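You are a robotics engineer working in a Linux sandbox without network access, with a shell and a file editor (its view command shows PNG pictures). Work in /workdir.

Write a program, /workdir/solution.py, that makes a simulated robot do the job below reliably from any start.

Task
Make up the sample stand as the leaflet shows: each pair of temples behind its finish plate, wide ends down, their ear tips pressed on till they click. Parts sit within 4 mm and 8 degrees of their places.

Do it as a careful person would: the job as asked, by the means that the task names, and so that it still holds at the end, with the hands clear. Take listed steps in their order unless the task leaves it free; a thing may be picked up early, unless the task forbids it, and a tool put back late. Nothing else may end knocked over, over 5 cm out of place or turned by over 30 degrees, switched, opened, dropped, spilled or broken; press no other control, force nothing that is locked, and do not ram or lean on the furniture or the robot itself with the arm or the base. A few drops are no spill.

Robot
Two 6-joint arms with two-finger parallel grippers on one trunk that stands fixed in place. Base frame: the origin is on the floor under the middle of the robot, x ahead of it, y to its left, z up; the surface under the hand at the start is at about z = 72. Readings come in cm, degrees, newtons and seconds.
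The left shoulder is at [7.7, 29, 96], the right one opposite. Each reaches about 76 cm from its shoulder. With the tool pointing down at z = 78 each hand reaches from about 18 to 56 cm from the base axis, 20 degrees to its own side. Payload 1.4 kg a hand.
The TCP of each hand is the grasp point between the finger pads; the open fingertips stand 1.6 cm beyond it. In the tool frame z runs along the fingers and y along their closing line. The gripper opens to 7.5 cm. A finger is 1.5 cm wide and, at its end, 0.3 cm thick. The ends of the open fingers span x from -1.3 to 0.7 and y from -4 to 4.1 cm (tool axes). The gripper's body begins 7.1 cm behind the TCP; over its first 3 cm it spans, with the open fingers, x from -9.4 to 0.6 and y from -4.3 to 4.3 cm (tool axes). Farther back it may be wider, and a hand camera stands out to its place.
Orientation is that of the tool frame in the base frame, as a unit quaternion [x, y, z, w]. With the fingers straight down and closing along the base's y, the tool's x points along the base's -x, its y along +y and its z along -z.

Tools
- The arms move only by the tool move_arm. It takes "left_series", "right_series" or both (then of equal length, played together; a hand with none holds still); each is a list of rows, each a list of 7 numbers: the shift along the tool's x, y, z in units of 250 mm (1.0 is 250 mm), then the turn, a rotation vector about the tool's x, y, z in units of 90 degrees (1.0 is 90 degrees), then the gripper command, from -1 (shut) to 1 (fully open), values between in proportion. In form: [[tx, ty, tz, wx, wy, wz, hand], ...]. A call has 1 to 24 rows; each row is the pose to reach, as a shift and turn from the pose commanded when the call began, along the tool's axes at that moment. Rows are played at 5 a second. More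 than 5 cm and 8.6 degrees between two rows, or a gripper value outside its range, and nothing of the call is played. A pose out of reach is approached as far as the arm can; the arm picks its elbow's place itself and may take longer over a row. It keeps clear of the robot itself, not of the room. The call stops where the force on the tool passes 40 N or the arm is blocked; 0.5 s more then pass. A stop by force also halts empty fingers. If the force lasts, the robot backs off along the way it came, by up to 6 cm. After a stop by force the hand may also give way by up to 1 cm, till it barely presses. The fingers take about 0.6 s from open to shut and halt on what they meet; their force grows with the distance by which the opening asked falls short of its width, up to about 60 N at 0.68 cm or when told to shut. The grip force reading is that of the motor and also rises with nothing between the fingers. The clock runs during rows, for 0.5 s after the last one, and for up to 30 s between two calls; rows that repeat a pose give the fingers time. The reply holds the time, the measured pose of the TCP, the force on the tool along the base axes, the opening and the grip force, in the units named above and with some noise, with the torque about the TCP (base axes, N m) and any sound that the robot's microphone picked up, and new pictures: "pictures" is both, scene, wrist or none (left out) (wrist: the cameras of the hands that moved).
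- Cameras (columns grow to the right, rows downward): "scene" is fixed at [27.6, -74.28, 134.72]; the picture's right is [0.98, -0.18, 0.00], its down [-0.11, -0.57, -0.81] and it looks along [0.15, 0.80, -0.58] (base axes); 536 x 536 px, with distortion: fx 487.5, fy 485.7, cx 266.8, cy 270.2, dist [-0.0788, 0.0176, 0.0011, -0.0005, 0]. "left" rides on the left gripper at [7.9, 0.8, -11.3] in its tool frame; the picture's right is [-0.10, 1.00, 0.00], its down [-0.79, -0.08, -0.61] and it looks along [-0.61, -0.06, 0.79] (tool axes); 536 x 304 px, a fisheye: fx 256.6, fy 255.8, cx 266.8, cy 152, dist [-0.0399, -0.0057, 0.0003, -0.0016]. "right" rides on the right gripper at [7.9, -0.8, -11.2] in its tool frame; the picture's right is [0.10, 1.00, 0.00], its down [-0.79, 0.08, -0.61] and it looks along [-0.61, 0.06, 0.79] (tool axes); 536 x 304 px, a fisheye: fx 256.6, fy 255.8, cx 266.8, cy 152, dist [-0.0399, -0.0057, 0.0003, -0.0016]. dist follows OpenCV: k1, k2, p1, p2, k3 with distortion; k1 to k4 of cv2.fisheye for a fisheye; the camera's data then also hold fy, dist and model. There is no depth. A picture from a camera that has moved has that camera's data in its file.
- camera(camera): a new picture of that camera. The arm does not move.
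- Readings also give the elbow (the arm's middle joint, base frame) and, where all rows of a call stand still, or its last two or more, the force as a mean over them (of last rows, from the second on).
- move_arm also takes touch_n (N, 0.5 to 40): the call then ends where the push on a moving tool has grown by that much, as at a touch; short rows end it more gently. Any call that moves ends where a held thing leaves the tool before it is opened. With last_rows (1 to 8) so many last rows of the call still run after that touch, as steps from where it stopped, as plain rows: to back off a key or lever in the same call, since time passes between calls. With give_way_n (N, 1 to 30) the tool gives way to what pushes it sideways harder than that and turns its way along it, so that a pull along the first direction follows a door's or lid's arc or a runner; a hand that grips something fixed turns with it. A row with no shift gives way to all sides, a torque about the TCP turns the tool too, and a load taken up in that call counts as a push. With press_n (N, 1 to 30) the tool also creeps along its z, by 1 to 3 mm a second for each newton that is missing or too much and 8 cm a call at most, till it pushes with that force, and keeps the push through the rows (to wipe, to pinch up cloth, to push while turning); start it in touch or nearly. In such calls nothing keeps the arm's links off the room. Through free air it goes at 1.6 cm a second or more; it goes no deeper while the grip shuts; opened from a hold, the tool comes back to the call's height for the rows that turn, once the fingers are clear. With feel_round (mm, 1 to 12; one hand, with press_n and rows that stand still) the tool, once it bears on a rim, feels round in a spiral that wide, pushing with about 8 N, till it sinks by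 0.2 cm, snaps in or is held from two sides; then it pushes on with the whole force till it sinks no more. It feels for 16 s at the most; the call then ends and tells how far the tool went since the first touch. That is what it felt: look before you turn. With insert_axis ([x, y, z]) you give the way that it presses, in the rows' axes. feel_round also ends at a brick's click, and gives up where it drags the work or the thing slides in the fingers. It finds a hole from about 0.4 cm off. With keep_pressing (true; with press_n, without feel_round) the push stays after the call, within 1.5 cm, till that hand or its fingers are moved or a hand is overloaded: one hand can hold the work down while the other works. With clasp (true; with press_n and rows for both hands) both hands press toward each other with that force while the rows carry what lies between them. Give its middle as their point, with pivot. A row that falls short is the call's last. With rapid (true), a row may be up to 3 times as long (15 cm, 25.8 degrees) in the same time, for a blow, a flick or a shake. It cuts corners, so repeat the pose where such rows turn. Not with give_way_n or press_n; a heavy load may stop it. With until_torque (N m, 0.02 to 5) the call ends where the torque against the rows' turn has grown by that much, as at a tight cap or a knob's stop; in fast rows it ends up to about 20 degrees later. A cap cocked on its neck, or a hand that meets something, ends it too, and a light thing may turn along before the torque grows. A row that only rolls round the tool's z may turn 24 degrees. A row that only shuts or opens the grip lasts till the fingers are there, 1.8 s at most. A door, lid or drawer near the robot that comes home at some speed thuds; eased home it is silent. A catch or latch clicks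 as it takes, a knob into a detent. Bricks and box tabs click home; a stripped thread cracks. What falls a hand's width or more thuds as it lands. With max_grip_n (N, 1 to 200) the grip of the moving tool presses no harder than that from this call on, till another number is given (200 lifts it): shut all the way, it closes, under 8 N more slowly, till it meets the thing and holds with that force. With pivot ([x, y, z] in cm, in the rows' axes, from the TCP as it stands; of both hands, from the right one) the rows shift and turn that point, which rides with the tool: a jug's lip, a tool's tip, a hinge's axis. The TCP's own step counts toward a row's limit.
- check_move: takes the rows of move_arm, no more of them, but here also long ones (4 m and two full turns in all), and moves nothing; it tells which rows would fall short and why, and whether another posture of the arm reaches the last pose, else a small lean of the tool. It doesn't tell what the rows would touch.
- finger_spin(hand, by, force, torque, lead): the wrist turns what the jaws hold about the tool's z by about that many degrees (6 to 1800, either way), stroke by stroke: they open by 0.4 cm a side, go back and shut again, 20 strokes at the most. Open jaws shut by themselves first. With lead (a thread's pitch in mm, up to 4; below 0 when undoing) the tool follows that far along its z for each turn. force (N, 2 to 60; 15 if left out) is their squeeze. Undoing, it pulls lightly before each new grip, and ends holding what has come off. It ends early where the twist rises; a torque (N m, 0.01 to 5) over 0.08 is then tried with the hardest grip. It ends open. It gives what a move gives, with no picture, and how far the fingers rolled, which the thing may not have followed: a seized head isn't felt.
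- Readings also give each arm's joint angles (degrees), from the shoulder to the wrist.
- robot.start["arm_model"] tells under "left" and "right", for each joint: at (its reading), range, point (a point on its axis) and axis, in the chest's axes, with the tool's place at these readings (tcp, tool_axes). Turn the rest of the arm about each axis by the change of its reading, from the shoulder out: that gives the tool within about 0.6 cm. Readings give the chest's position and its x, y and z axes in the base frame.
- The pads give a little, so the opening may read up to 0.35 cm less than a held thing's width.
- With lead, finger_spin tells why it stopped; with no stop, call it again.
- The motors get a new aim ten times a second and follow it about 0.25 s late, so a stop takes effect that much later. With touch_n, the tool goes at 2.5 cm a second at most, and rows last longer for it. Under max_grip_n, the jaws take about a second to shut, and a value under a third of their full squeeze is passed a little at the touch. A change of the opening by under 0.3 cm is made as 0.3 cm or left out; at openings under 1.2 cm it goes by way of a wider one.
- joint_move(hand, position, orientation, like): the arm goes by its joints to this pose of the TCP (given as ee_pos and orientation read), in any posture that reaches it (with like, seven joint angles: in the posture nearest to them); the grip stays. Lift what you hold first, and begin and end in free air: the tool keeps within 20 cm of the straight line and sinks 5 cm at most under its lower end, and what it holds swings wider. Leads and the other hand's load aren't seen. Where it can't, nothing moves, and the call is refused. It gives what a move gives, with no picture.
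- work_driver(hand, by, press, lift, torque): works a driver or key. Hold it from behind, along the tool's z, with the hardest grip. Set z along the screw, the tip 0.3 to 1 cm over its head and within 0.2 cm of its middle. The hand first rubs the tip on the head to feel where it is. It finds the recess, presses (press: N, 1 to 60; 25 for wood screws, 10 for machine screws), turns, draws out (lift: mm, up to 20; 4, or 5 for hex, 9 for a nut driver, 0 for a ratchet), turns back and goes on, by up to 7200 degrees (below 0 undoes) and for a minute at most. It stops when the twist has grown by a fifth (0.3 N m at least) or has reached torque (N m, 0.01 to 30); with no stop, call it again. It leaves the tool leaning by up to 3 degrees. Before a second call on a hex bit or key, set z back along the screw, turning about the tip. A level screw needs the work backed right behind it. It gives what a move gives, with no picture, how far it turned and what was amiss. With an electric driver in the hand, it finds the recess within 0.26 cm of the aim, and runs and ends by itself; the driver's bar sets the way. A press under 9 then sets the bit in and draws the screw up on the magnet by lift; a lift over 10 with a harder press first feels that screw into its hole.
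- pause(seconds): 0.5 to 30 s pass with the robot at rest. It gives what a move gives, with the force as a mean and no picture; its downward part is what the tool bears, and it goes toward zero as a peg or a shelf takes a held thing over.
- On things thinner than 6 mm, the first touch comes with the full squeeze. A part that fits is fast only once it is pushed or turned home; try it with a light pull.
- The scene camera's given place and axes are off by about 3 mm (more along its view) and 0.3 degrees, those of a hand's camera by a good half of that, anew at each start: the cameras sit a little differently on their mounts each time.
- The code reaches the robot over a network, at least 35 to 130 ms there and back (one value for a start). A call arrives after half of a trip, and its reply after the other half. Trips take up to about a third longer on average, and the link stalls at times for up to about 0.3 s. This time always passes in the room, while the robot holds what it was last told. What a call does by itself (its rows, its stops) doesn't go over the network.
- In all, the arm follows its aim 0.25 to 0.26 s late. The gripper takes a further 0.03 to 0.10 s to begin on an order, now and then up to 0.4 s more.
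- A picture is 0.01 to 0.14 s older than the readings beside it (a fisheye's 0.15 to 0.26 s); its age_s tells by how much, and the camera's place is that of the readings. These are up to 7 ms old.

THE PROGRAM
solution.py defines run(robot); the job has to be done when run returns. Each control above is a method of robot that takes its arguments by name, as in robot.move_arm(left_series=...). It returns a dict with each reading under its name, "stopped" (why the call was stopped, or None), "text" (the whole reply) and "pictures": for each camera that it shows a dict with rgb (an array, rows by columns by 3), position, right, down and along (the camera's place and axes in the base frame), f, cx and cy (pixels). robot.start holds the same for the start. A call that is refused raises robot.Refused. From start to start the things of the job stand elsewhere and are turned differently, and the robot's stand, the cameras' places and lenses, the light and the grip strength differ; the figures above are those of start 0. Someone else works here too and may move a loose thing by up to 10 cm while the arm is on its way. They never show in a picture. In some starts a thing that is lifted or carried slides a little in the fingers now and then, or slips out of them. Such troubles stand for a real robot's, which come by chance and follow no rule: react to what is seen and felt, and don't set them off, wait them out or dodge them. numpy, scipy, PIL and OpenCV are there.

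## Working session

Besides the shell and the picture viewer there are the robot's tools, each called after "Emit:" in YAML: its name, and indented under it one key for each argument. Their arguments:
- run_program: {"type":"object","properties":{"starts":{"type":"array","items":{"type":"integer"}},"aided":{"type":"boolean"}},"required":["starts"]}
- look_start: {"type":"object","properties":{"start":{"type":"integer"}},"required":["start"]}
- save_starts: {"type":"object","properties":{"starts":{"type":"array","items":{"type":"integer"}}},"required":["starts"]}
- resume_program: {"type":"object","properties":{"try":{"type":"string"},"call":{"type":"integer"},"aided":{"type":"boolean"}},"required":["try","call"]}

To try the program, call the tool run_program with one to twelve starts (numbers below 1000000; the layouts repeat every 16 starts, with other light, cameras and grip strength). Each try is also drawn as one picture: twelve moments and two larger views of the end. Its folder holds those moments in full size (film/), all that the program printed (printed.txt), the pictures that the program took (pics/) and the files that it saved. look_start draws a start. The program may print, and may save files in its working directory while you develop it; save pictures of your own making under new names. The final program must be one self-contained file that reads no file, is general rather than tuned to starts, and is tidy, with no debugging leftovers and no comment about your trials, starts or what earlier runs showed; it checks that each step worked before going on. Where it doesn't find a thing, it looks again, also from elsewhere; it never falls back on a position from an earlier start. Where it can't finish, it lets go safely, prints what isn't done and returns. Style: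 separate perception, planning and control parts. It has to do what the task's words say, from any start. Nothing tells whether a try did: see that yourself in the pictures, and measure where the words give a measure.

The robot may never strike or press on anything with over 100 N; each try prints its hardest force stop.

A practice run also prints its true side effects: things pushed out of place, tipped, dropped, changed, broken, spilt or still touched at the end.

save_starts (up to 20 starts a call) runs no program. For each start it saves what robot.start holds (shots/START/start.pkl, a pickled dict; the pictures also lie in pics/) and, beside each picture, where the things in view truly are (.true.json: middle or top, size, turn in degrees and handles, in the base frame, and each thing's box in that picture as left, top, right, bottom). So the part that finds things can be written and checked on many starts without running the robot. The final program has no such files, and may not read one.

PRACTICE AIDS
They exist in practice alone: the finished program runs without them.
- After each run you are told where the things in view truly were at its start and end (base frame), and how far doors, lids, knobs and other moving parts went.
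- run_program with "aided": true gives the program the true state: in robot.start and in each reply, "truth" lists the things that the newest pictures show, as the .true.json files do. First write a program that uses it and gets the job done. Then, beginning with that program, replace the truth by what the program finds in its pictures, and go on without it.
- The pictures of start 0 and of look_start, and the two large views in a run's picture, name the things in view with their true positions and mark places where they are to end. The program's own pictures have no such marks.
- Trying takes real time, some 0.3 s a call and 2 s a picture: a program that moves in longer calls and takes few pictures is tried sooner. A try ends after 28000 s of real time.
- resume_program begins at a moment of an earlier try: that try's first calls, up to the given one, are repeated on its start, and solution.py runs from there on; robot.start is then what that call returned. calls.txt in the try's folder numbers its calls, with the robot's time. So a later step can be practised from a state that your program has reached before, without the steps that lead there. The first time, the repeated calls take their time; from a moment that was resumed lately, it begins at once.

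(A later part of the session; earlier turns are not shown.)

```bash
cd /workdir && ls && wc -l src/*.py dev/*.py
```

```text
an3.py
cam0.py
dev
dq.pkl
feas.py
fit1.py
fit2.py
kin0.py
lay.py
ld.py
lib.py
mont.py
pics
runs
shots
solution.py
src
start0
t1.py
t2.py
t3.py
t4.py
t5.py
t6.py
t7.py
tr.py
trk0.py
v
  147 src/10_geometry.py
  268 src/20_vision.py
  142 src/22_belief.py
  169 src/24_world.py
  186 src/30_planning.py
  131 src/40_control.py
   37 dev/base.py
   33 dev/dbg.py
   28 dev/e1.py
   29 dev/e2.py
   26 dev/e3.py
   24 dev/e4.py
   21 dev/e5.py
   33 dev/e6.py
   42 dev/kin.py
    1 dev/layouts.py
 1317 total
```

```bash
cd /workdir && cat src/10_geometry.py src/20_vision.py
```

```text
"""Makes up the sample stand: temples, then ear tips, then finish plates.

Lengths are in cm, angles in degrees, poses are 4 x 4 matrices in the base frame.
"""
import itertools

import cv2
import numpy as np
from scipy.optimize import linear_sum_assignment
from scipy.spatial import ConvexHull
from scipy.spatial.transform import Rotation

# ======================================================================================
# Geometry and kinematics
# ======================================================================================

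X, Y, Z = np.eye(3)
SIDES = ("left", "right")
MIRROR = {"left": -1, "right": 1}
JOINT_RANGE = np.array([[-148, 173], [-88, 118], [24, 175], [-88, 88], [2, 178], [-118, 118]], float)
UPPER_ARM = 26.4
FOREARM = np.array([24.5, 0, 6.0])
WRIST_LINK = 7.4
WRIST_TO_TCP = np.array([-4.4, 0, -16.63])
POINTING_DOWN = np.diag([-1.0, 1, -1])


def unit(v):
    return v / (np.linalg.norm(v, axis=-1, keepdims=True) + 1e-12)


def about(axis, degrees):
    """Rotation matrix about coordinate axis 0, 1 or 2."""
    c, s = np.cos(np.radians(degrees)), np.sin(np.radians(degrees))
    i, j = (axis + 1) % 3, (axis + 2) % 3
    m = np.eye(3)
    m[i, i], m[i, j], m[j, i], m[j, j] = c, -s, s, c
    return m


def turn(vector):
    return cv2.Rodrigues(np.radians(np.asarray(vector, float)))[0]


def turn_of(matrix):
    return Rotation.from_matrix(matrix[:3, :3]).as_rotvec(degrees=True)


def pose(position=(0, 0, 0), rotation=None):
    m = np.eye(4)
    m[:3, 3] = position
    if rotation is not None:
        m[:3, :3] = rotation
    return m


def inverse(m):
    return pose(-m[:3, 3] @ m[:3, :3], m[:3, :3].T)


def apply(m, points):
    return np.asarray(points, float) @ m[:3, :3].T + m[:3, 3]


def raised(m, height):
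    return pose(height * Z) @ m


def heading(m):
    return np.degrees(np.arctan2(m[1, 0], m[0, 0]))


def corners(low, high):
    return np.array(list(itertools.product(*zip(low, high))), float)


def shoulder(side):
    return np.array([6, -30.0 * MIRROR[side], 96])


def chain(side, q):
    """The tool's pose, and a point on and the direction of each joint's axis."""
    s = MIRROR[side]
    r1 = about(2, s * q[0])
    r2 = r1 @ about(1, q[1])
    r3 = r2 @ about(1, q[2] - 90)
    r4 = r3 @ about(1, q[3] - 90)
    r6 = r4 @ about(0, -s * (q[4] - 90)) @ about(2, -s * q[5])
    base = shoulder(side)
    upper = base + 2 * r1[:, 0]
    elbow = upper + UPPER_ARM * r2[:, 2]
    fore = elbow + r3 @ FOREARM
    wrist = fore - WRIST_LINK * r4[:, 2]
    tool = pose(wrist + r6 @ WRIST_TO_TCP, r6 @ POINTING_DOWN)
    axes = [s * Z, r1[:, 1], r1[:, 1], r1[:, 1], -s * r4[:, 0], -s * r6[:, 2]]
    return tool, np.array([base, upper, elbow, fore, wrist, wrist]), np.array(axes)


def forward(side, q):
    return chain(side, q)[0]


def jacobian(side, q, point):
    """Shift (cm) of a point of the tool, and the tool's turn, for a degree at each joint."""
    _, points, axes = chain(side, q)
    return np.vstack([np.radians(np.cross(axes, point - points)).T, axes.T])


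def joints_for(side, tool):
    """Joint angles that give this pose of the tool, or None beyond the arm's length."""
    s = MIRROR[side]
    r6 = tool[:3, :3] @ POINTING_DOWN
    wrist = tool[:3, 3] - r6 @ WRIST_TO_TCP - shoulder(side)
    swing = np.degrees(np.arctan2(wrist[1], wrist[0]))
    m = about(2, -swing) @ r6
    lean = np.arctan2(m[0, 2], m[2, 2])
    out = np.hypot(wrist[0], wrist[1]) + WRIST_LINK * np.sin(lean) - 2
    up = wrist[2] + WRIST_LINK * np.cos(lean)
    fore = np.linalg.norm(FOREARM)
    cosine = (out ** 2 + up ** 2 - UPPER_ARM ** 2 - fore ** 2) / (2 * UPPER_ARM * fore)
    if abs(cosine) > 1:
        return None
    bend = np.arccos(cosine)
    q2 = np.degrees(np.arctan2(out, up) - np.arctan2(fore * np.sin(bend), UPPER_ARM + fore * cosine))
    q3 = np.degrees(bend + np.arctan2(FOREARM[2], FOREARM[0]))
    q5 = 90 + s * np.degrees(np.arcsin(np.clip(m[1, 2], -1, 1)))
    q6 = -s * np.degrees(np.arctan2(m[1, 0], m[1, 1]))
    return np.array([s * swing, q2, q3, np.degrees(lean) - q2 - q3 + 180, q5, q6])


def joint_room(q):
    """Degrees left to the nearest joint limit."""
    return -np.inf if q is None else min((q - JOINT_RANGE[:, 0]).min(), (JOINT_RANGE[:, 1] - q).min())


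def gripper_pieces(opening):
    """The gripper as convex pieces (their corners) in the tool frame."""
    pieces = []
    for s in (1, -1):
        def ring(back, z, thickness):
            return [(x, s * (opening / 2 + y), z) for x in (back, 0.6) for y in (0, thickness)]
        rings = [ring(-0.55, 1.6, 0.28), ring(-2.9, -0.7, 0.68), ring(-5.3, -3, 1.56),
                 ring(-9.7, -4.6, 2.2) + ring(-9.7, -6, 2.5)]
        pieces += [np.array(a + b) for a, b in zip(rings, rings[1:])]
    return pieces + [corners((-10, -4.3, -8.3), (0.6, 4.3, -6)), corners((-7.4, -3, -20), (-1.4, 3, -8.3)),
                     corners((6.4, -2.4, -13.5), (9.6, 2.4, -9.8)), corners((-2, -1.5, -13), (7, 1.5, -11))]

# ======================================================================================
# Perception: pictures, shapes and their edges
# ======================================================================================

CAMERA_MOUNT = {"left": pose((7.90, 0.77, -11.24), turn((-28.46, -31.38, 91.79))),
                "right": pose((7.90, -0.77, -11.22), turn((-30.58, -27.73, 81.12)))}


class Picture:
    """A picture with its lens. Colours are kept as logarithms: brightness, redness and blueness."""

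    def __init__(self, name, data):
        self.name = name
        self.rgb = np.asarray(data["rgb"])
        u, _, v = np.linalg.svd(np.column_stack([data["right"], data["down"], data["along"]]))
        self.stated_pose = pose(data["position"], u @ v)
        self.focal = np.array([data["f"], data["fy"]])
        self.centre = np.array([data["cx"], data["cy"]])
        self.distortion = np.array(data["dist"])
        self.fisheye = data["model"] == "fisheye"
        smooth = cv2.GaussianBlur(self.rgb.astype(np.float32), (0, 0), 0.55)
        red, green, blue = np.moveaxis(np.log(smooth + 18), 2, 0)
        self.colours = np.dstack([np.log(smooth.mean(2) + 18), red - green, blue - green])
        self.grey = np.array([4.6, 0, 0])

    def project(self, points):
        """Pixels of points given in the camera's frame."""
        k = self.distortion
        if self.fisheye:
            radius = np.hypot(points[..., 0], points[..., 1]) + 1e-9
            angle = np.minimum(np.arctan2(radius, points[..., 2]), 1.4)
            plane = points[..., :2] * (angle * np.polyval([*k[::-1], 1], angle ** 2) / radius)[..., None]
        else:
            x, y = np.moveaxis(np.clip(points[..., :2] / np.maximum(points[..., 2:], 1e-3), -2, 2), -1, 0)
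            r2 = x * x + y * y
            gain = 1 + r2 * (k[0] + r2 * (k[1] + r2 * k[4]))
            plane = np.stack([x * gain + 2 * k[2] * x * y + k[3] * (r2 + 2 * x * x),
                              y * gain + 2 * k[3] * x * y + k[2] * (r2 + 2 * y * y)], -1)
        return plane * self.focal + self.centre

    def inside(self, pixels, margin=3):
        size = np.array(self.rgb.shape[1::-1])
        within = ((pixels >= margin) & (pixels <= size - 1 - margin)).all(-1)
        if self.fisheye:
            within &= np.linalg.norm(pixels - self.centre, axis=-1) < 1.01 * self.focal[0] - margin
        return within

    def at(self, pixels):
        """Colours at any array of pixels, relative to the table's grey."""
        flat = np.ascontiguousarray(pixels, np.float32).reshape(len(pixels), -1, 2)
        values = cv2.remap(self.colours, flat, None, cv2.INTER_LINEAR, borderMode=cv2.BORDER_REPLICATE)
        return values.reshape(*pixels.shape[:-1], 3) - self.grey.astype(np.float32)


CREASE, OUTLINE, SHAFT, END = range(4)
EDGE = np.dtype([("point", float, 3), ("along", float, 3), ("outward", float, 3), ("half", float), ("kind", int)])


def edges_of(point, along, outward, half, kind):
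    edges = np.zeros(len(point), EDGE)
    edges["point"], edges["along"], edges["outward"] = point, along, outward
    edges["half"], edges["kind"] = half, kind
    return edges


class Solid:
    """A convex piece, for hiding and for clearance."""

    def __init__(self, points):
        hull = ConvexHull(points)
        self.points = hull.points[hull.vertices]
        self.planes = np.unique(hull.equations.round(5), axis=0)

    def distance(self, points):
        """Never more than the true distance; below zero inside."""
        return (points @ self.planes[:, :3].T + self.planes[:, 3]).max(-1)

    def hides(self, eye, points, margin):
        start = self.planes[:, :3] @ eye + self.planes[:, 3] - margin
        slope = (points - eye) @ self.planes[:, :3].T
        crossing = -start / np.where(np.abs(slope) < 1e-9, 1e-9, slope)
        enters = np.where(slope < 0, crossing, 0).max(1)
        leaves = np.where(slope >= 0, crossing, 1).min(1)
        return np.maximum(enters, 0) < np.minimum(leaves, 1)


class Prism:
    """A y-z outline (counter-clockwise) drawn along x, with the boxes that fill it."""

    def __init__(self, outline, length, boxes, spacing=0.35):
        self.solids = [Solid(corners((-length / 2, *low), (length / 2, *high))) for low, high in boxes]
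        ring = np.array([(0, y, z) for y, z in outline], float)
        normals = unit(np.cross(np.roll(ring, -1, 0) - ring, X))
        half = X * length / 2
        lines = []
        for i, (a, b) in enumerate(zip(ring, np.roll(ring, -1, 0))):
            lines += [(a - half, a + half, normals[i - 1], normals[i]),
                      (a - half, b - half, -X, normals[i]), (a + half, b + half, X, normals[i])]
        rows = []
        for a, b, first, second in lines:
            count = max(1, int(np.linalg.norm(b - a) / spacing))
            rows += [(a + (b - a) * (k + 0.5) / count, unit(b - a), first, second) for k in range(count)]
        self.samples = np.array(rows)

    def edges(self, eye):
        point, along, first, second = np.moveaxis(self.samples, 1, 0)
        sight = unit(eye - point)
        facing = np.column_stack([(sight * first).sum(1), (sight * second).sum(1)])
        kind = np.where(facing.min(1) > 0, CREASE, OUTLINE)
        return edges_of(point, along, first + second, 0, kind)[facing.max(1) > 0]


def block(length, depth, height, spacing=0.35):
    back = depth / 2
    return Prism([(-back, 0), (back, 0), (back, height), (-back, height)], length,
                 [((-back, 0), (back, height))], spacing)


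class Rod:
    """A slim part along z, given by rows of height, half width and half thickness."""

    def __init__(self, sections, squareness):
        self.sections = np.array(sections, float)
        angle = np.radians(np.arange(0, 360, 15))
        ring = np.column_stack([np.cos(angle), np.sin(angle)])
        self.ring = np.sign(ring) * np.abs(ring) ** (2 / squareness)
        self.points = np.array([(a * x, b * y, z) for z, a, b in sections for x, y in self.ring])
        self.solids = [Solid(corners(self.points.min(0), self.points.max(0)))]

    def edges(self, eye):
        z, a, b = self.sections.T
        heights = np.arange(0.3, z[-1] - 0.45, 0.25)
        across = unit(np.cross(Z, eye))
        radii = np.column_stack([np.interp(heights, z, a), np.interp(heights, z, b)])
        half = ((radii * across[:2]) @ self.ring.T).max(1)
        found = [edges_of(heights[:, None] * Z, Z, across, half, SHAFT)]
        for height, way, width in ((0, -Z, half[0]), (z[-1], Z, half[-1])):
            outward = unit(np.cross(np.cross(height * Z - eye, way), height * Z - eye))
            point = self.points[np.argmax(self.points @ outward)]
            found.append(edges_of([point - (point @ across) * across], across, outward, width, END))
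        return np.concatenate(found)


class OpenFingers:
    """The outline of the fully open fingers, as their own camera sees it."""

    solids = []

    def __init__(self):
        inner = [(-0.55, 3.72, 1.6), (-5.3, 4.12, -3)]
        outer = [(0.6, 4.02, 1.6), (0.6, 4.2, 0.3), (0.6, 4.5, -0.9), (0.6, 5.31, -3)]
        found = []
        for side, (line, way) in itertools.product((1, -1), ((inner, -1), (outer, 1))):
            line = np.array(line) * (1, side, 1)
            for a, b in zip(line, line[1:]):
                points = np.linspace(a, b, int(np.linalg.norm(b - a) / 0.25))[1:]
                found.append(edges_of(points, unit(b - a), way * side * Y, 0, OUTLINE))
        self.outline = np.concatenate(found)

    def edges(self, eye):
        return self.outline


# Brightness, redness and blueness against the table's grey, each with its spread.
COLOURS = {
    "grey": ((0.3, 0, 0), (0.6, 0.07, 0.07)),
    "tan": ((0.1, 0.14, -0.19), (0.6, 0.06, 0.08)),
    "gold": ((0, 0.22, -0.56), (0.5, 0.08, 0.17)),
    "nickel": ((0.25, 0.03, 0), (0.5, 0.05, 0.05)),
    "copper": ((-0.1, 0.5, -0.26), (0.5, 0.15, 0.12)),
    "black": ((-0.85, 0.03, 0.04), (0.28, 0.08, 0.08)),
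    "brown": ((-0.5, 0.45, -0.22), (0.4, 0.13, 0.1)),
    "blue": ((-0.2, -0.36, 0.6), (0.5, 0.15, 0.16)),
    "green": ((-0.45, -0.6, -0.35), (0.45, 0.2, 0.13)),
    "red": ((-0.15, 1.03, -0.02), (0.45, 0.2, 0.1)),
}


def likeness(colours, name):
    """From 0 to 1: how well colours fit the named one."""
    if name not in COLOURS:
        return np.ones(colours.shape[:-1])
    mean, spread = COLOURS[name]
    return 1 / (1 + (((colours - mean) / spread) ** 2).sum(-1) ** 2 / 25)


PROFILE_STEP = 0.5
CANDIDATES = 4


def edge_candidates(picture, pixels, normals, half, kind, colour, reach):
    """Searches along each normal. Gives the shifts (pixels) of the likeliest edges and their worth."""
    pad = 14
    shifts = np.arange(-np.ceil(reach.max()) - pad, np.ceil(reach.max()) + pad + 0.1, PROFILE_STEP)
    tangents = normals[:, ::-1] * (1, -1)
    line = pixels[:, None] + shifts[:, None] * normals[:, None]

    def beside(distance):
        return picture.at(line + (distance * tangents)[:, None])

    def moved(values, distance):
        steps = np.round(np.broadcast_to(distance, len(values)) / PROFILE_STEP).astype(int)
        index = np.clip(np.arange(len(shifts)) + steps[:, None], 0, len(shifts) - 1)
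        return values[np.arange(len(values))[:, None], index]

    smear = np.where(kind == END, 0.3 * half, 1.2)[:, None]
    profile = (beside(-smear) + beside(0 * smear) + beside(smear)) / 3
    change = moved(profile, -1) - moved(profile, 1)
    strength = np.linalg.norm(change, axis=2)
    alike = likeness(profile, colour)
    if (kind >= SHAFT).any():
        width = np.maximum(half, 1.2)
        rising, falling = -moved(change, -width), moved(change, width)
        sides = np.sqrt(moved(strength, -width) * moved(strength, width))
        closed = (unit(rising) * unit(falling)).sum(2)
        flanks = np.stack([profile - beside(way * (half + 2.5)[:, None]) for way in (1, -1)])
        ridge = np.linalg.norm(flanks, axis=3).min(0)
        within, beyond = (sum(moved(ridge, way * d) for d in (1.5, 3, 4.5)) / 3 for way in (-1, 1))
        shaft = (kind == SHAFT)[:, None]
        trust = np.where(shaft, alike * np.clip(1.2 + closed, 0.2, 1),
                         moved(alike, -2.5) * np.clip(1.3 - 1.3 * beyond / (within + 1e-3), 0, 1))
        strength = np.where(shaft, sides, strength)
    else:
        trust = np.maximum(moved(alike, -2), moved(alike, -1.5))
        if colour == "grey":
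            differs = np.where(change[..., 0] > 0, 1, 0.5) * (0.3 + 0.7 * moved(alike, 2))
        else:
            differs = np.where(moved(alike, 2.5) <= trust, 1, 0.4)
        trust = trust * np.where((kind == OUTLINE)[:, None], differs, 0.7)
    before, after = moved(strength, -PROFILE_STEP), moved(strength, PROFILE_STEP)
    peak = (strength >= before) & (strength > after) & (np.abs(shifts) <= reach[:, None])
    worth = peak * trust * strength ** 2 / (strength ** 2 + 0.06 ** 2)
    exact = shifts + PROFILE_STEP * np.clip((before - after) / (2 * (before - 2 * strength + after) - 1e-9), -1, 1)
    best = np.argsort(-worth, axis=1)[:, :CANDIDATES]
    return np.take_along_axis(exact, best, 1), np.take_along_axis(worth, best, 1)


def best_shift(model, shifts, worth, noise, random):
    """Finds z, a priori standard normal, for which model @ z meets the most candidates.

    Gives z and the weight that each edge has in it.
    """
    def votes(z, blur):
        gaps = shifts - (z @ model.T)[..., None]
        return worth * np.exp(-0.5 * (gaps / blur) ** 2)

    def score(z, blur):
        return (votes(z, blur).max(-1) / noise ** 2).sum(-1) - 0.5 * (z ** 2).sum(-1)

    size = model.shape[1]
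    spread = np.sqrt((model ** 2).sum(1).mean())
    blurs = np.geomspace(max(0.3 * spread, 1.2), 0.6, 7)
    starts = np.zeros((1, size))
    if spread > 1:
        trials = 1.3 * random.standard_normal((int(min(1500, 150 * spread)), size))
        scores = np.concatenate([score(batch, blurs[0]) for batch in np.array_split(trials, 10)])
        starts = np.vstack([starts, trials[np.argsort(-scores)[:12]]])
    z = starts
    for blur in np.repeat(blurs, 2):
        vote = votes(z, blur)
        total = vote.sum(-1) + 1e-12
        weight = total / (total + 0.25) / noise ** 2 / max(1, blur) ** 2
        aim = (vote * shifts).sum(-1) / total
        normal = np.eye(size) + (model.T * weight[:, None]) @ model
        z = np.linalg.solve(normal, ((weight * aim) @ model)[..., None])[..., 0]
    best = np.argmax(score(z, 0.8))
    return z[best], weight[best], votes(z[best], 0.8).max(-1)
```

```bash
cd /workdir && cat src/22_belief.py src/24_world.py
```

```text
# ======================================================================================
# Perception: where things are, and how sure that is
# ======================================================================================

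class Frame:
    """A pose relative to a parent, with six numbers in the belief for its error."""

    def __init__(self, belief, local, parent=None, shape=None, colour=None):
        self.local, self.parent, self.shape, self.colour = local, parent, shape, colour
        self.index = slice(6 * len(belief.frames), 6 * len(belief.frames) + 6)
        belief.frames.append(self)
        belief.covariance = np.pad(belief.covariance, (0, 6))

    @property
    def world(self):
        return self.local if self.parent is None else self.parent.world @ self.local

    def correct(self, error):
        self.local = self.local @ pose(error[:3], turn(error[3:]))

    def twists(self):
        """For each of the six numbers: the shift of the base origin and the turn (radians) it stands for."""
        world = self.world
        axes = world[:3, :3].T
        spins = np.radians(axes)
        return np.block([[axes, np.zeros((3, 3))], [np.cross(world[:3, 3], spins), spins]])

    def lineage(self):
        return [self] + (self.parent.lineage() if self.parent else [])


class ToolFrame(Frame):
    """A hand's true pose: its reading, corrected by an offset at each joint."""

    def __init__(self, belief, side, base):
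        super().__init__(belief, np.eye(4), base)
        self.side, self.offsets, self.joints, self.opening = side, np.zeros(6), np.zeros(6), 7.5

    def correct(self, error):
        self.offsets = self.offsets + error
        self.local = forward(self.side, self.joints + self.offsets)

    def twists(self):
        _, points, axes = chain(self.side, self.joints + self.offsets)
        spins = np.radians(axes)
        return np.hstack([np.cross(apply(self.parent.world, points), spins), spins])


class Belief:
    """All frames and the covariance of their errors, improved by fitting edges in pictures."""

    def __init__(self):
        self.frames = []
        self.covariance = np.zeros((0, 0))
        self.random = np.random.default_rng(0)

    def doubt(self, frame, spread):
        self.covariance[frame.index, frame.index] += np.diag(np.square(spread))

    def forget(self, frame, spread):
        self.covariance[frame.index, :] = self.covariance[:, frame.index] = 0
        self.doubt(frame, spread)

    def correct(self, error):
        for frame in self.frames:
            frame.correct(error[frame.index])

    def relative_twists(self, frame, reference):
        """How every error moves a frame against another one."""
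        twists = np.zeros((len(self.covariance), 6))
        for sign, start in ((1, frame), (-1, reference)):
            for link in start.lineage() if start else []:
                twists[link.index] += sign * link.twists()
        return twists

    def sensitivity(self, frame, reference, points, directions):
        """How every error moves points of a frame along directions, against the reference."""
        return np.hstack([directions, np.cross(points, directions)]) @ self.relative_twists(frame, reference).T

    def observe(self, model, gaps, noise):
        """Takes in plain measurements: model @ error = gaps."""
        shared = self.covariance @ model.T
        gain = shared @ np.linalg.inv(model @ shared + np.diag(np.broadcast_to(noise, len(gaps)) ** 2))
        self.covariance -= gain @ shared.T
        self.correct(gain @ gaps)

    def reparent(self, frame, parent):
        """Keeps a frame where it is, but has it ride on another one from now on."""
        change = np.eye(len(self.covariance))
        change[frame.index] = np.linalg.solve(frame.twists().T, self.relative_twists(frame, parent).T)
        self.covariance = change @ self.covariance @ change.T
        frame.local, frame.parent = inverse(parent.world) @ frame.world, parent

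    def visible_edges(self, picture, camera, frame, screens):
        """A frame's edges in view: their pixels, normals, half widths, kinds and sensitivities."""
        eye, world = camera.world, frame.world
        edges = frame.shape.edges(apply(inverse(world), eye[:3, 3]))
        points = apply(world, edges["point"])
        shown = picture.inside(picture.project(apply(inverse(eye), points)), 5)
        for owner, place, solids, margin in screens:
            if shown.any() and not (owner is frame and isinstance(frame.shape, Rod)):
                local = apply(inverse(place), np.vstack([eye[:3, 3], points[shown]]))
                near = -0.02 if owner is frame or owner is frame.parent and owner.shape else margin
                shown[shown] = ~np.any([solid.hides(local[0], local[1:], near) for solid in solids], 0)
        edges, points = edges[shown], points[shown]
        nudged = picture.project(apply(inverse(eye), points + 0.01 * np.vstack([np.zeros(3), np.eye(3)])[:, None]))
        pixels, slopes = nudged[0], np.moveaxis(nudged[1:] - nudged[0], 0, 2) / 0.01
        along, outward = (np.einsum("nij,nj->ni", slopes, edges[key] @ world[:3, :3].T) for key in ("along", "outward"))
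        normals = unit(along[:, ::-1] * (1, -1))
        across = (normals * outward).sum(1)
        normals *= np.where(across < 0, -1, 1)[:, None]
        half = edges["half"] * np.where(edges["kind"] == END, np.linalg.norm(along, axis=1), np.abs(across))
        model = self.sensitivity(frame, camera, points, np.einsum("ni,nij->nj", normals, slopes))
        density = np.clip(np.linalg.norm(along, axis=1) * 0.3 / 4, 0.02, 1)
        noise = np.where(edges["kind"] == END, 0.45, 0.9 / np.sqrt(density))
        return dict(pixels=pixels, normals=normals, half=half, kind=edges["kind"], model=model, noise=noise)

    def match(self, picture, camera, frames, screens, widest):
        """One round of edge search. Gives the error found, what it takes off the covariance, and the support."""
        views = [(frame, self.visible_edges(picture, camera, frame, screens)) for frame in frames]
        views = [(frame, view) for frame, view in views if len(view["kind"]) >= 4]
        if not views:
            return 0 * self.covariance[0], 0, {}
        values, vectors = np.linalg.eigh(self.covariance)
        root = vectors * np.sqrt(np.maximum(values, 0))
        found = []
        for frame, view in views:
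            reach = np.clip(2 + 3.5 * np.linalg.norm(view["model"] @ root, axis=1), 2.5, widest)
            found.append(edge_candidates(picture, view["pixels"], view["normals"], view["half"], view["kind"],
                                         frame.colour, reach))
        model, noise = (np.concatenate([view[key] for _, view in views]) for key in ("model", "noise"))
        shifts, worth = (np.vstack(column) for column in zip(*found))
        model = model @ root
        values, vectors = np.linalg.eigh(model.T @ model)
        basis = vectors[:, values > min(0.02, values[-1] / 2)][:, -24:]
        model, root = model @ basis, root @ basis
        z, weight, support = best_shift(model, shifts, worth, noise, self.random)
        identity = np.eye(len(z))
        gained = root @ (identity - np.linalg.inv(identity + (model.T * weight) @ model)) @ root.T
        parts = np.split(support, np.cumsum([len(view["kind"]) for _, view in views])[:-1])
        self.last = views, parts
        return root @ z, gained, {frame: (view["kind"], part) for (frame, view), part in zip(views, parts)}
# ======================================================================================
# Perception: the things of the job
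# ======================================================================================

TABLE = 72.0
FINISHES = ("gold", "nickel", "copper", "black")
TIP_FOR = dict(zip(FINISHES, ("brown", "blue", "green", "red")))
COLUMN = dict(zip(FINISHES, (-10.8, -3.6, 3.6, 10.8)))
LOWER_TIER, UPPER_TIER = 2.8, 3.8
STAND_SHAPE = Prism([(-5.2, 0), (5.2, 0), (5.2, UPPER_TIER), (0, UPPER_TIER), (0, LOWER_TIER), (-5.2, LOWER_TIER)],
                    29.2, [((-5.2, 0), (5.2, LOWER_TIER)), ((0, 0), (5.2, UPPER_TIER))])
RACK_FLOOR = 1.2
EIGHT_HOLES = list(itertools.product((-4.8, -1.6, 1.6, 4.8), (-2, 2)))


class Kind:
    """One kind of part and its rack. A part's frame is at the middle of its lower end."""

    def __init__(self, name, shape, size, colours, rack, holes, play):
        self.name, self.shape, self.colours, self.holes, self.play = name, shape, colours, holes, play
        self.width, self.thickness, self.length = size
        self.rack_size, self.rack_shape = rack, block(*rack)


TEMPLE = Kind("temple", Rod([(0, 0.3, 0.1), (6.2, 0.27, 0.1), (7.3, 0.19, 0.1), (10.2, 0.18, 0.1), (10.4, 0.07, 0.05)], 5),
              (0.6, 0.2, 10.4), 2 * FINISHES, (13.35, 8.05, 3.1), EIGHT_HOLES, (0.03, 0.03, 0.01, 1.5, 1.5, 2))
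TIP = Kind("ear tip", Rod([(0, 0.37, 0.27), (2.4, 0.39, 0.28), (4.2, 0.5, 0.35), (4.8, 0.49, 0.35), (5.3, 0.35, 0.25),
                           (5.6, 0.08, 0.06)], 2.5),
           (1.0, 0.7, 5.6), 2 * tuple(TIP_FOR.values()), (13.4, 8.05, 2.45), EIGHT_HOLES, (0.02, 0.02, 0.01, 0.5, 0.5, 1))
PLATE = Kind("plate", block(4, 0.3, 3.2, 0.25), (4.0, 0.3, 3.2), FINISHES, (12.5, 8.05, 1.85),
             list(itertools.product((-2.7, 2.7), (-2, 2))), (0.02, 0.02, 0.01, 0.7, 0.1, 0.4))
KINDS = (TEMPLE, TIP, PLATE)


class Part(Frame):
    def __init__(self, belief, kind, local, parent):
        super().__init__(belief, local, parent, kind.shape)
        self.kind = kind
        belief.doubt(self, kind.play)

    def __str__(self):
        return f"{self.colour} {self.kind.name}"


GRIPPERS = {}


def gripper_solids(opening):
    key = round(opening, 1)
    if key not in GRIPPERS:
        GRIPPERS[key] = [Solid(piece) for piece in gripper_pieces(key)]
    return GRIPPERS[key]


class World:
    """What is known of the arms, the stand, the racks and the parts."""

    def __init__(self):
        self.belief = belief = Belief()
        self.tools, self.cameras, self.greys = {}, {}, {}
        for side in SIDES:
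            tool = self.tools[side] = ToolFrame(belief, side, Frame(belief, np.eye(4)))
            tool.shape = OpenFingers()
            self.cameras[side] = Frame(belief, CAMERA_MOUNT[side], tool)
            belief.doubt(tool.parent, (2, 0.7, 1, 0, 0, 0))
            belief.doubt(tool, (0.8, 1.3, 1.3, 3.5, 1.5, 2.3))
            belief.doubt(self.cameras[side], [0.16] * 6)
        for tool in self.tools.values():
            self.read_joints(tool.side, np.array([5, 25, 85, 70, 90, 0.0]))
            tcp = np.tile(tool.world[:3, 3], (3, 1))
            belief.observe(belief.sensitivity(tool, None, tcp, np.eye(3)), np.zeros(3), 0.6)
        self.seen_from = {}
        self.stand, self.racks, self.parts = None, {}, []

    def add_fixture(self, kind, place, spread):
        """Enters the stand (kind None), or a rack with its parts."""
        shape, colour = (kind.rack_shape, "grey") if kind else (STAND_SHAPE, "tan")
        fixture = Frame(self.belief, place, None, shape, colour)
        self.belief.doubt(fixture, spread)
        if kind:
            self.racks[kind] = fixture
            self.parts += [Part(self.belief, kind, pose((x, y, RACK_FLOOR)), fixture) for x, y in kind.holes]
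        else:
            self.stand = fixture
        return fixture

    @property
    def fixtures(self):
        return ([self.stand] if self.stand else []) + list(self.racks.values())

    def read_joints(self, side, joints):
        self.tools[side].joints = joints
        self.tools[side].correct(np.zeros(6))

    def joints_to(self, side, place):
        """The joint readings at which the tool truly has this pose, or None."""
        tool = self.tools[side]
        joints = joints_for(side, inverse(tool.parent.world) @ place)
        return None if joints is None else joints - tool.offsets

    def tool_at(self, side, joints):
        tool = self.tools[side]
        return tool.parent.world @ forward(side, joints + tool.offsets)

    def screens(self, picture):
        """Everything that can hide an edge: owner, pose, solids and margin."""
        things = [(frame, frame.world, frame.shape.solids, 0.08) for frame in self.fixtures + self.parts]
        for side, tool in self.tools.items():
            own = side == picture.name
            things.append((None, tool.world, gripper_solids(tool.opening)[:7 if own else None], 0.12 if own else 0.4))
        return things

    def balance(self, picture):
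        """Takes the table's grey as the measure of the picture's colours."""
        eye = self.cameras[picture.name].world
        points = np.array(list(itertools.product(np.arange(32, 72, 1.5), np.arange(-30, 33, 1.5), [TABLE])))
        points = points[picture.inside(picture.project(apply(inverse(eye), points)))]
        for _, place, solids, _ in self.screens(picture):
            local = apply(inverse(place), np.vstack([eye[:3, 3], points]))
            points = points[~np.any([solid.hides(local[0], local[1:], 0.4) for solid in solids], 0)]
        picture.grey = self.greys.get(picture.name, picture.grey)
        if len(points) > 15:
            colours = picture.at(picture.project(apply(inverse(eye), points))[:, None])[:, 0]
            greyish = colours[(np.abs(colours) < (0.5, 0.12, 0.12)).all(1)]
            if len(greyish) > 15:
                picture.grey = self.greys[picture.name] = picture.grey + np.median(greyish, 0)

    def receive(self, name, data):
        """Makes a picture ready for fitting, and allows for the arm's travel since its last one."""
        picture = Picture(name, data)
        if name in SIDES:
            tool = self.tools[name]
            joints = joints_for(name, picture.stated_pose @ inverse(CAMERA_MOUNT[name]))
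            travel = np.abs(joints - self.seen_from.get(name, joints)).max()
            self.seen_from[name] = joints
            self.read_joints(name, joints)
            self.belief.doubt(tool, [min(0.07 + 0.008 * travel, 0.3)] * 6)
            self.belief.doubt(tool.parent, [min(0.015 + 0.003 * travel, 0.12)] * 3 + [0] * 3)
        elif name not in self.cameras:
            self.cameras[name] = Frame(self.belief, picture.stated_pose)
            self.belief.doubt(self.cameras[name], (0.3, 0.3, 0.6, 0.25, 0.25, 0.25))
        for fixture in self.fixtures:
            self.belief.doubt(fixture, (0.015, 0.015, 0, 0, 0, 0.04))
        self.balance(picture)
        return picture

    def fit(self, picture, frames, widths=(22, 5)):
        """Fits frames to a picture. Gives each one's kinds of edges in view and their support."""
        gained, support = 0, {}
        for widest in widths:
            error, gained, support = self.belief.match(picture, self.cameras[picture.name], frames,
                                                       self.screens(picture), widest)
            self.belief.correct(error)
        self.belief.covariance -= gained
        return support

    def landmarks(self):
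        """The fixtures, and the parts that stand in them without much play."""
        return self.fixtures + [part for part in self.parts
                                if part.colour and part.kind is not TEMPLE and part.parent in self.fixtures]

    def calibrate_mount(self, picture):
        """Finds how the camera sits on its hand from the open fingers."""
        tool = self.tools[picture.name]
        for widest in (12, 3):
            error, gained, _ = self.belief.match(picture, self.cameras[picture.name], [tool], [], widest)
            self.belief.correct(error)
        self.belief.covariance -= gained
```

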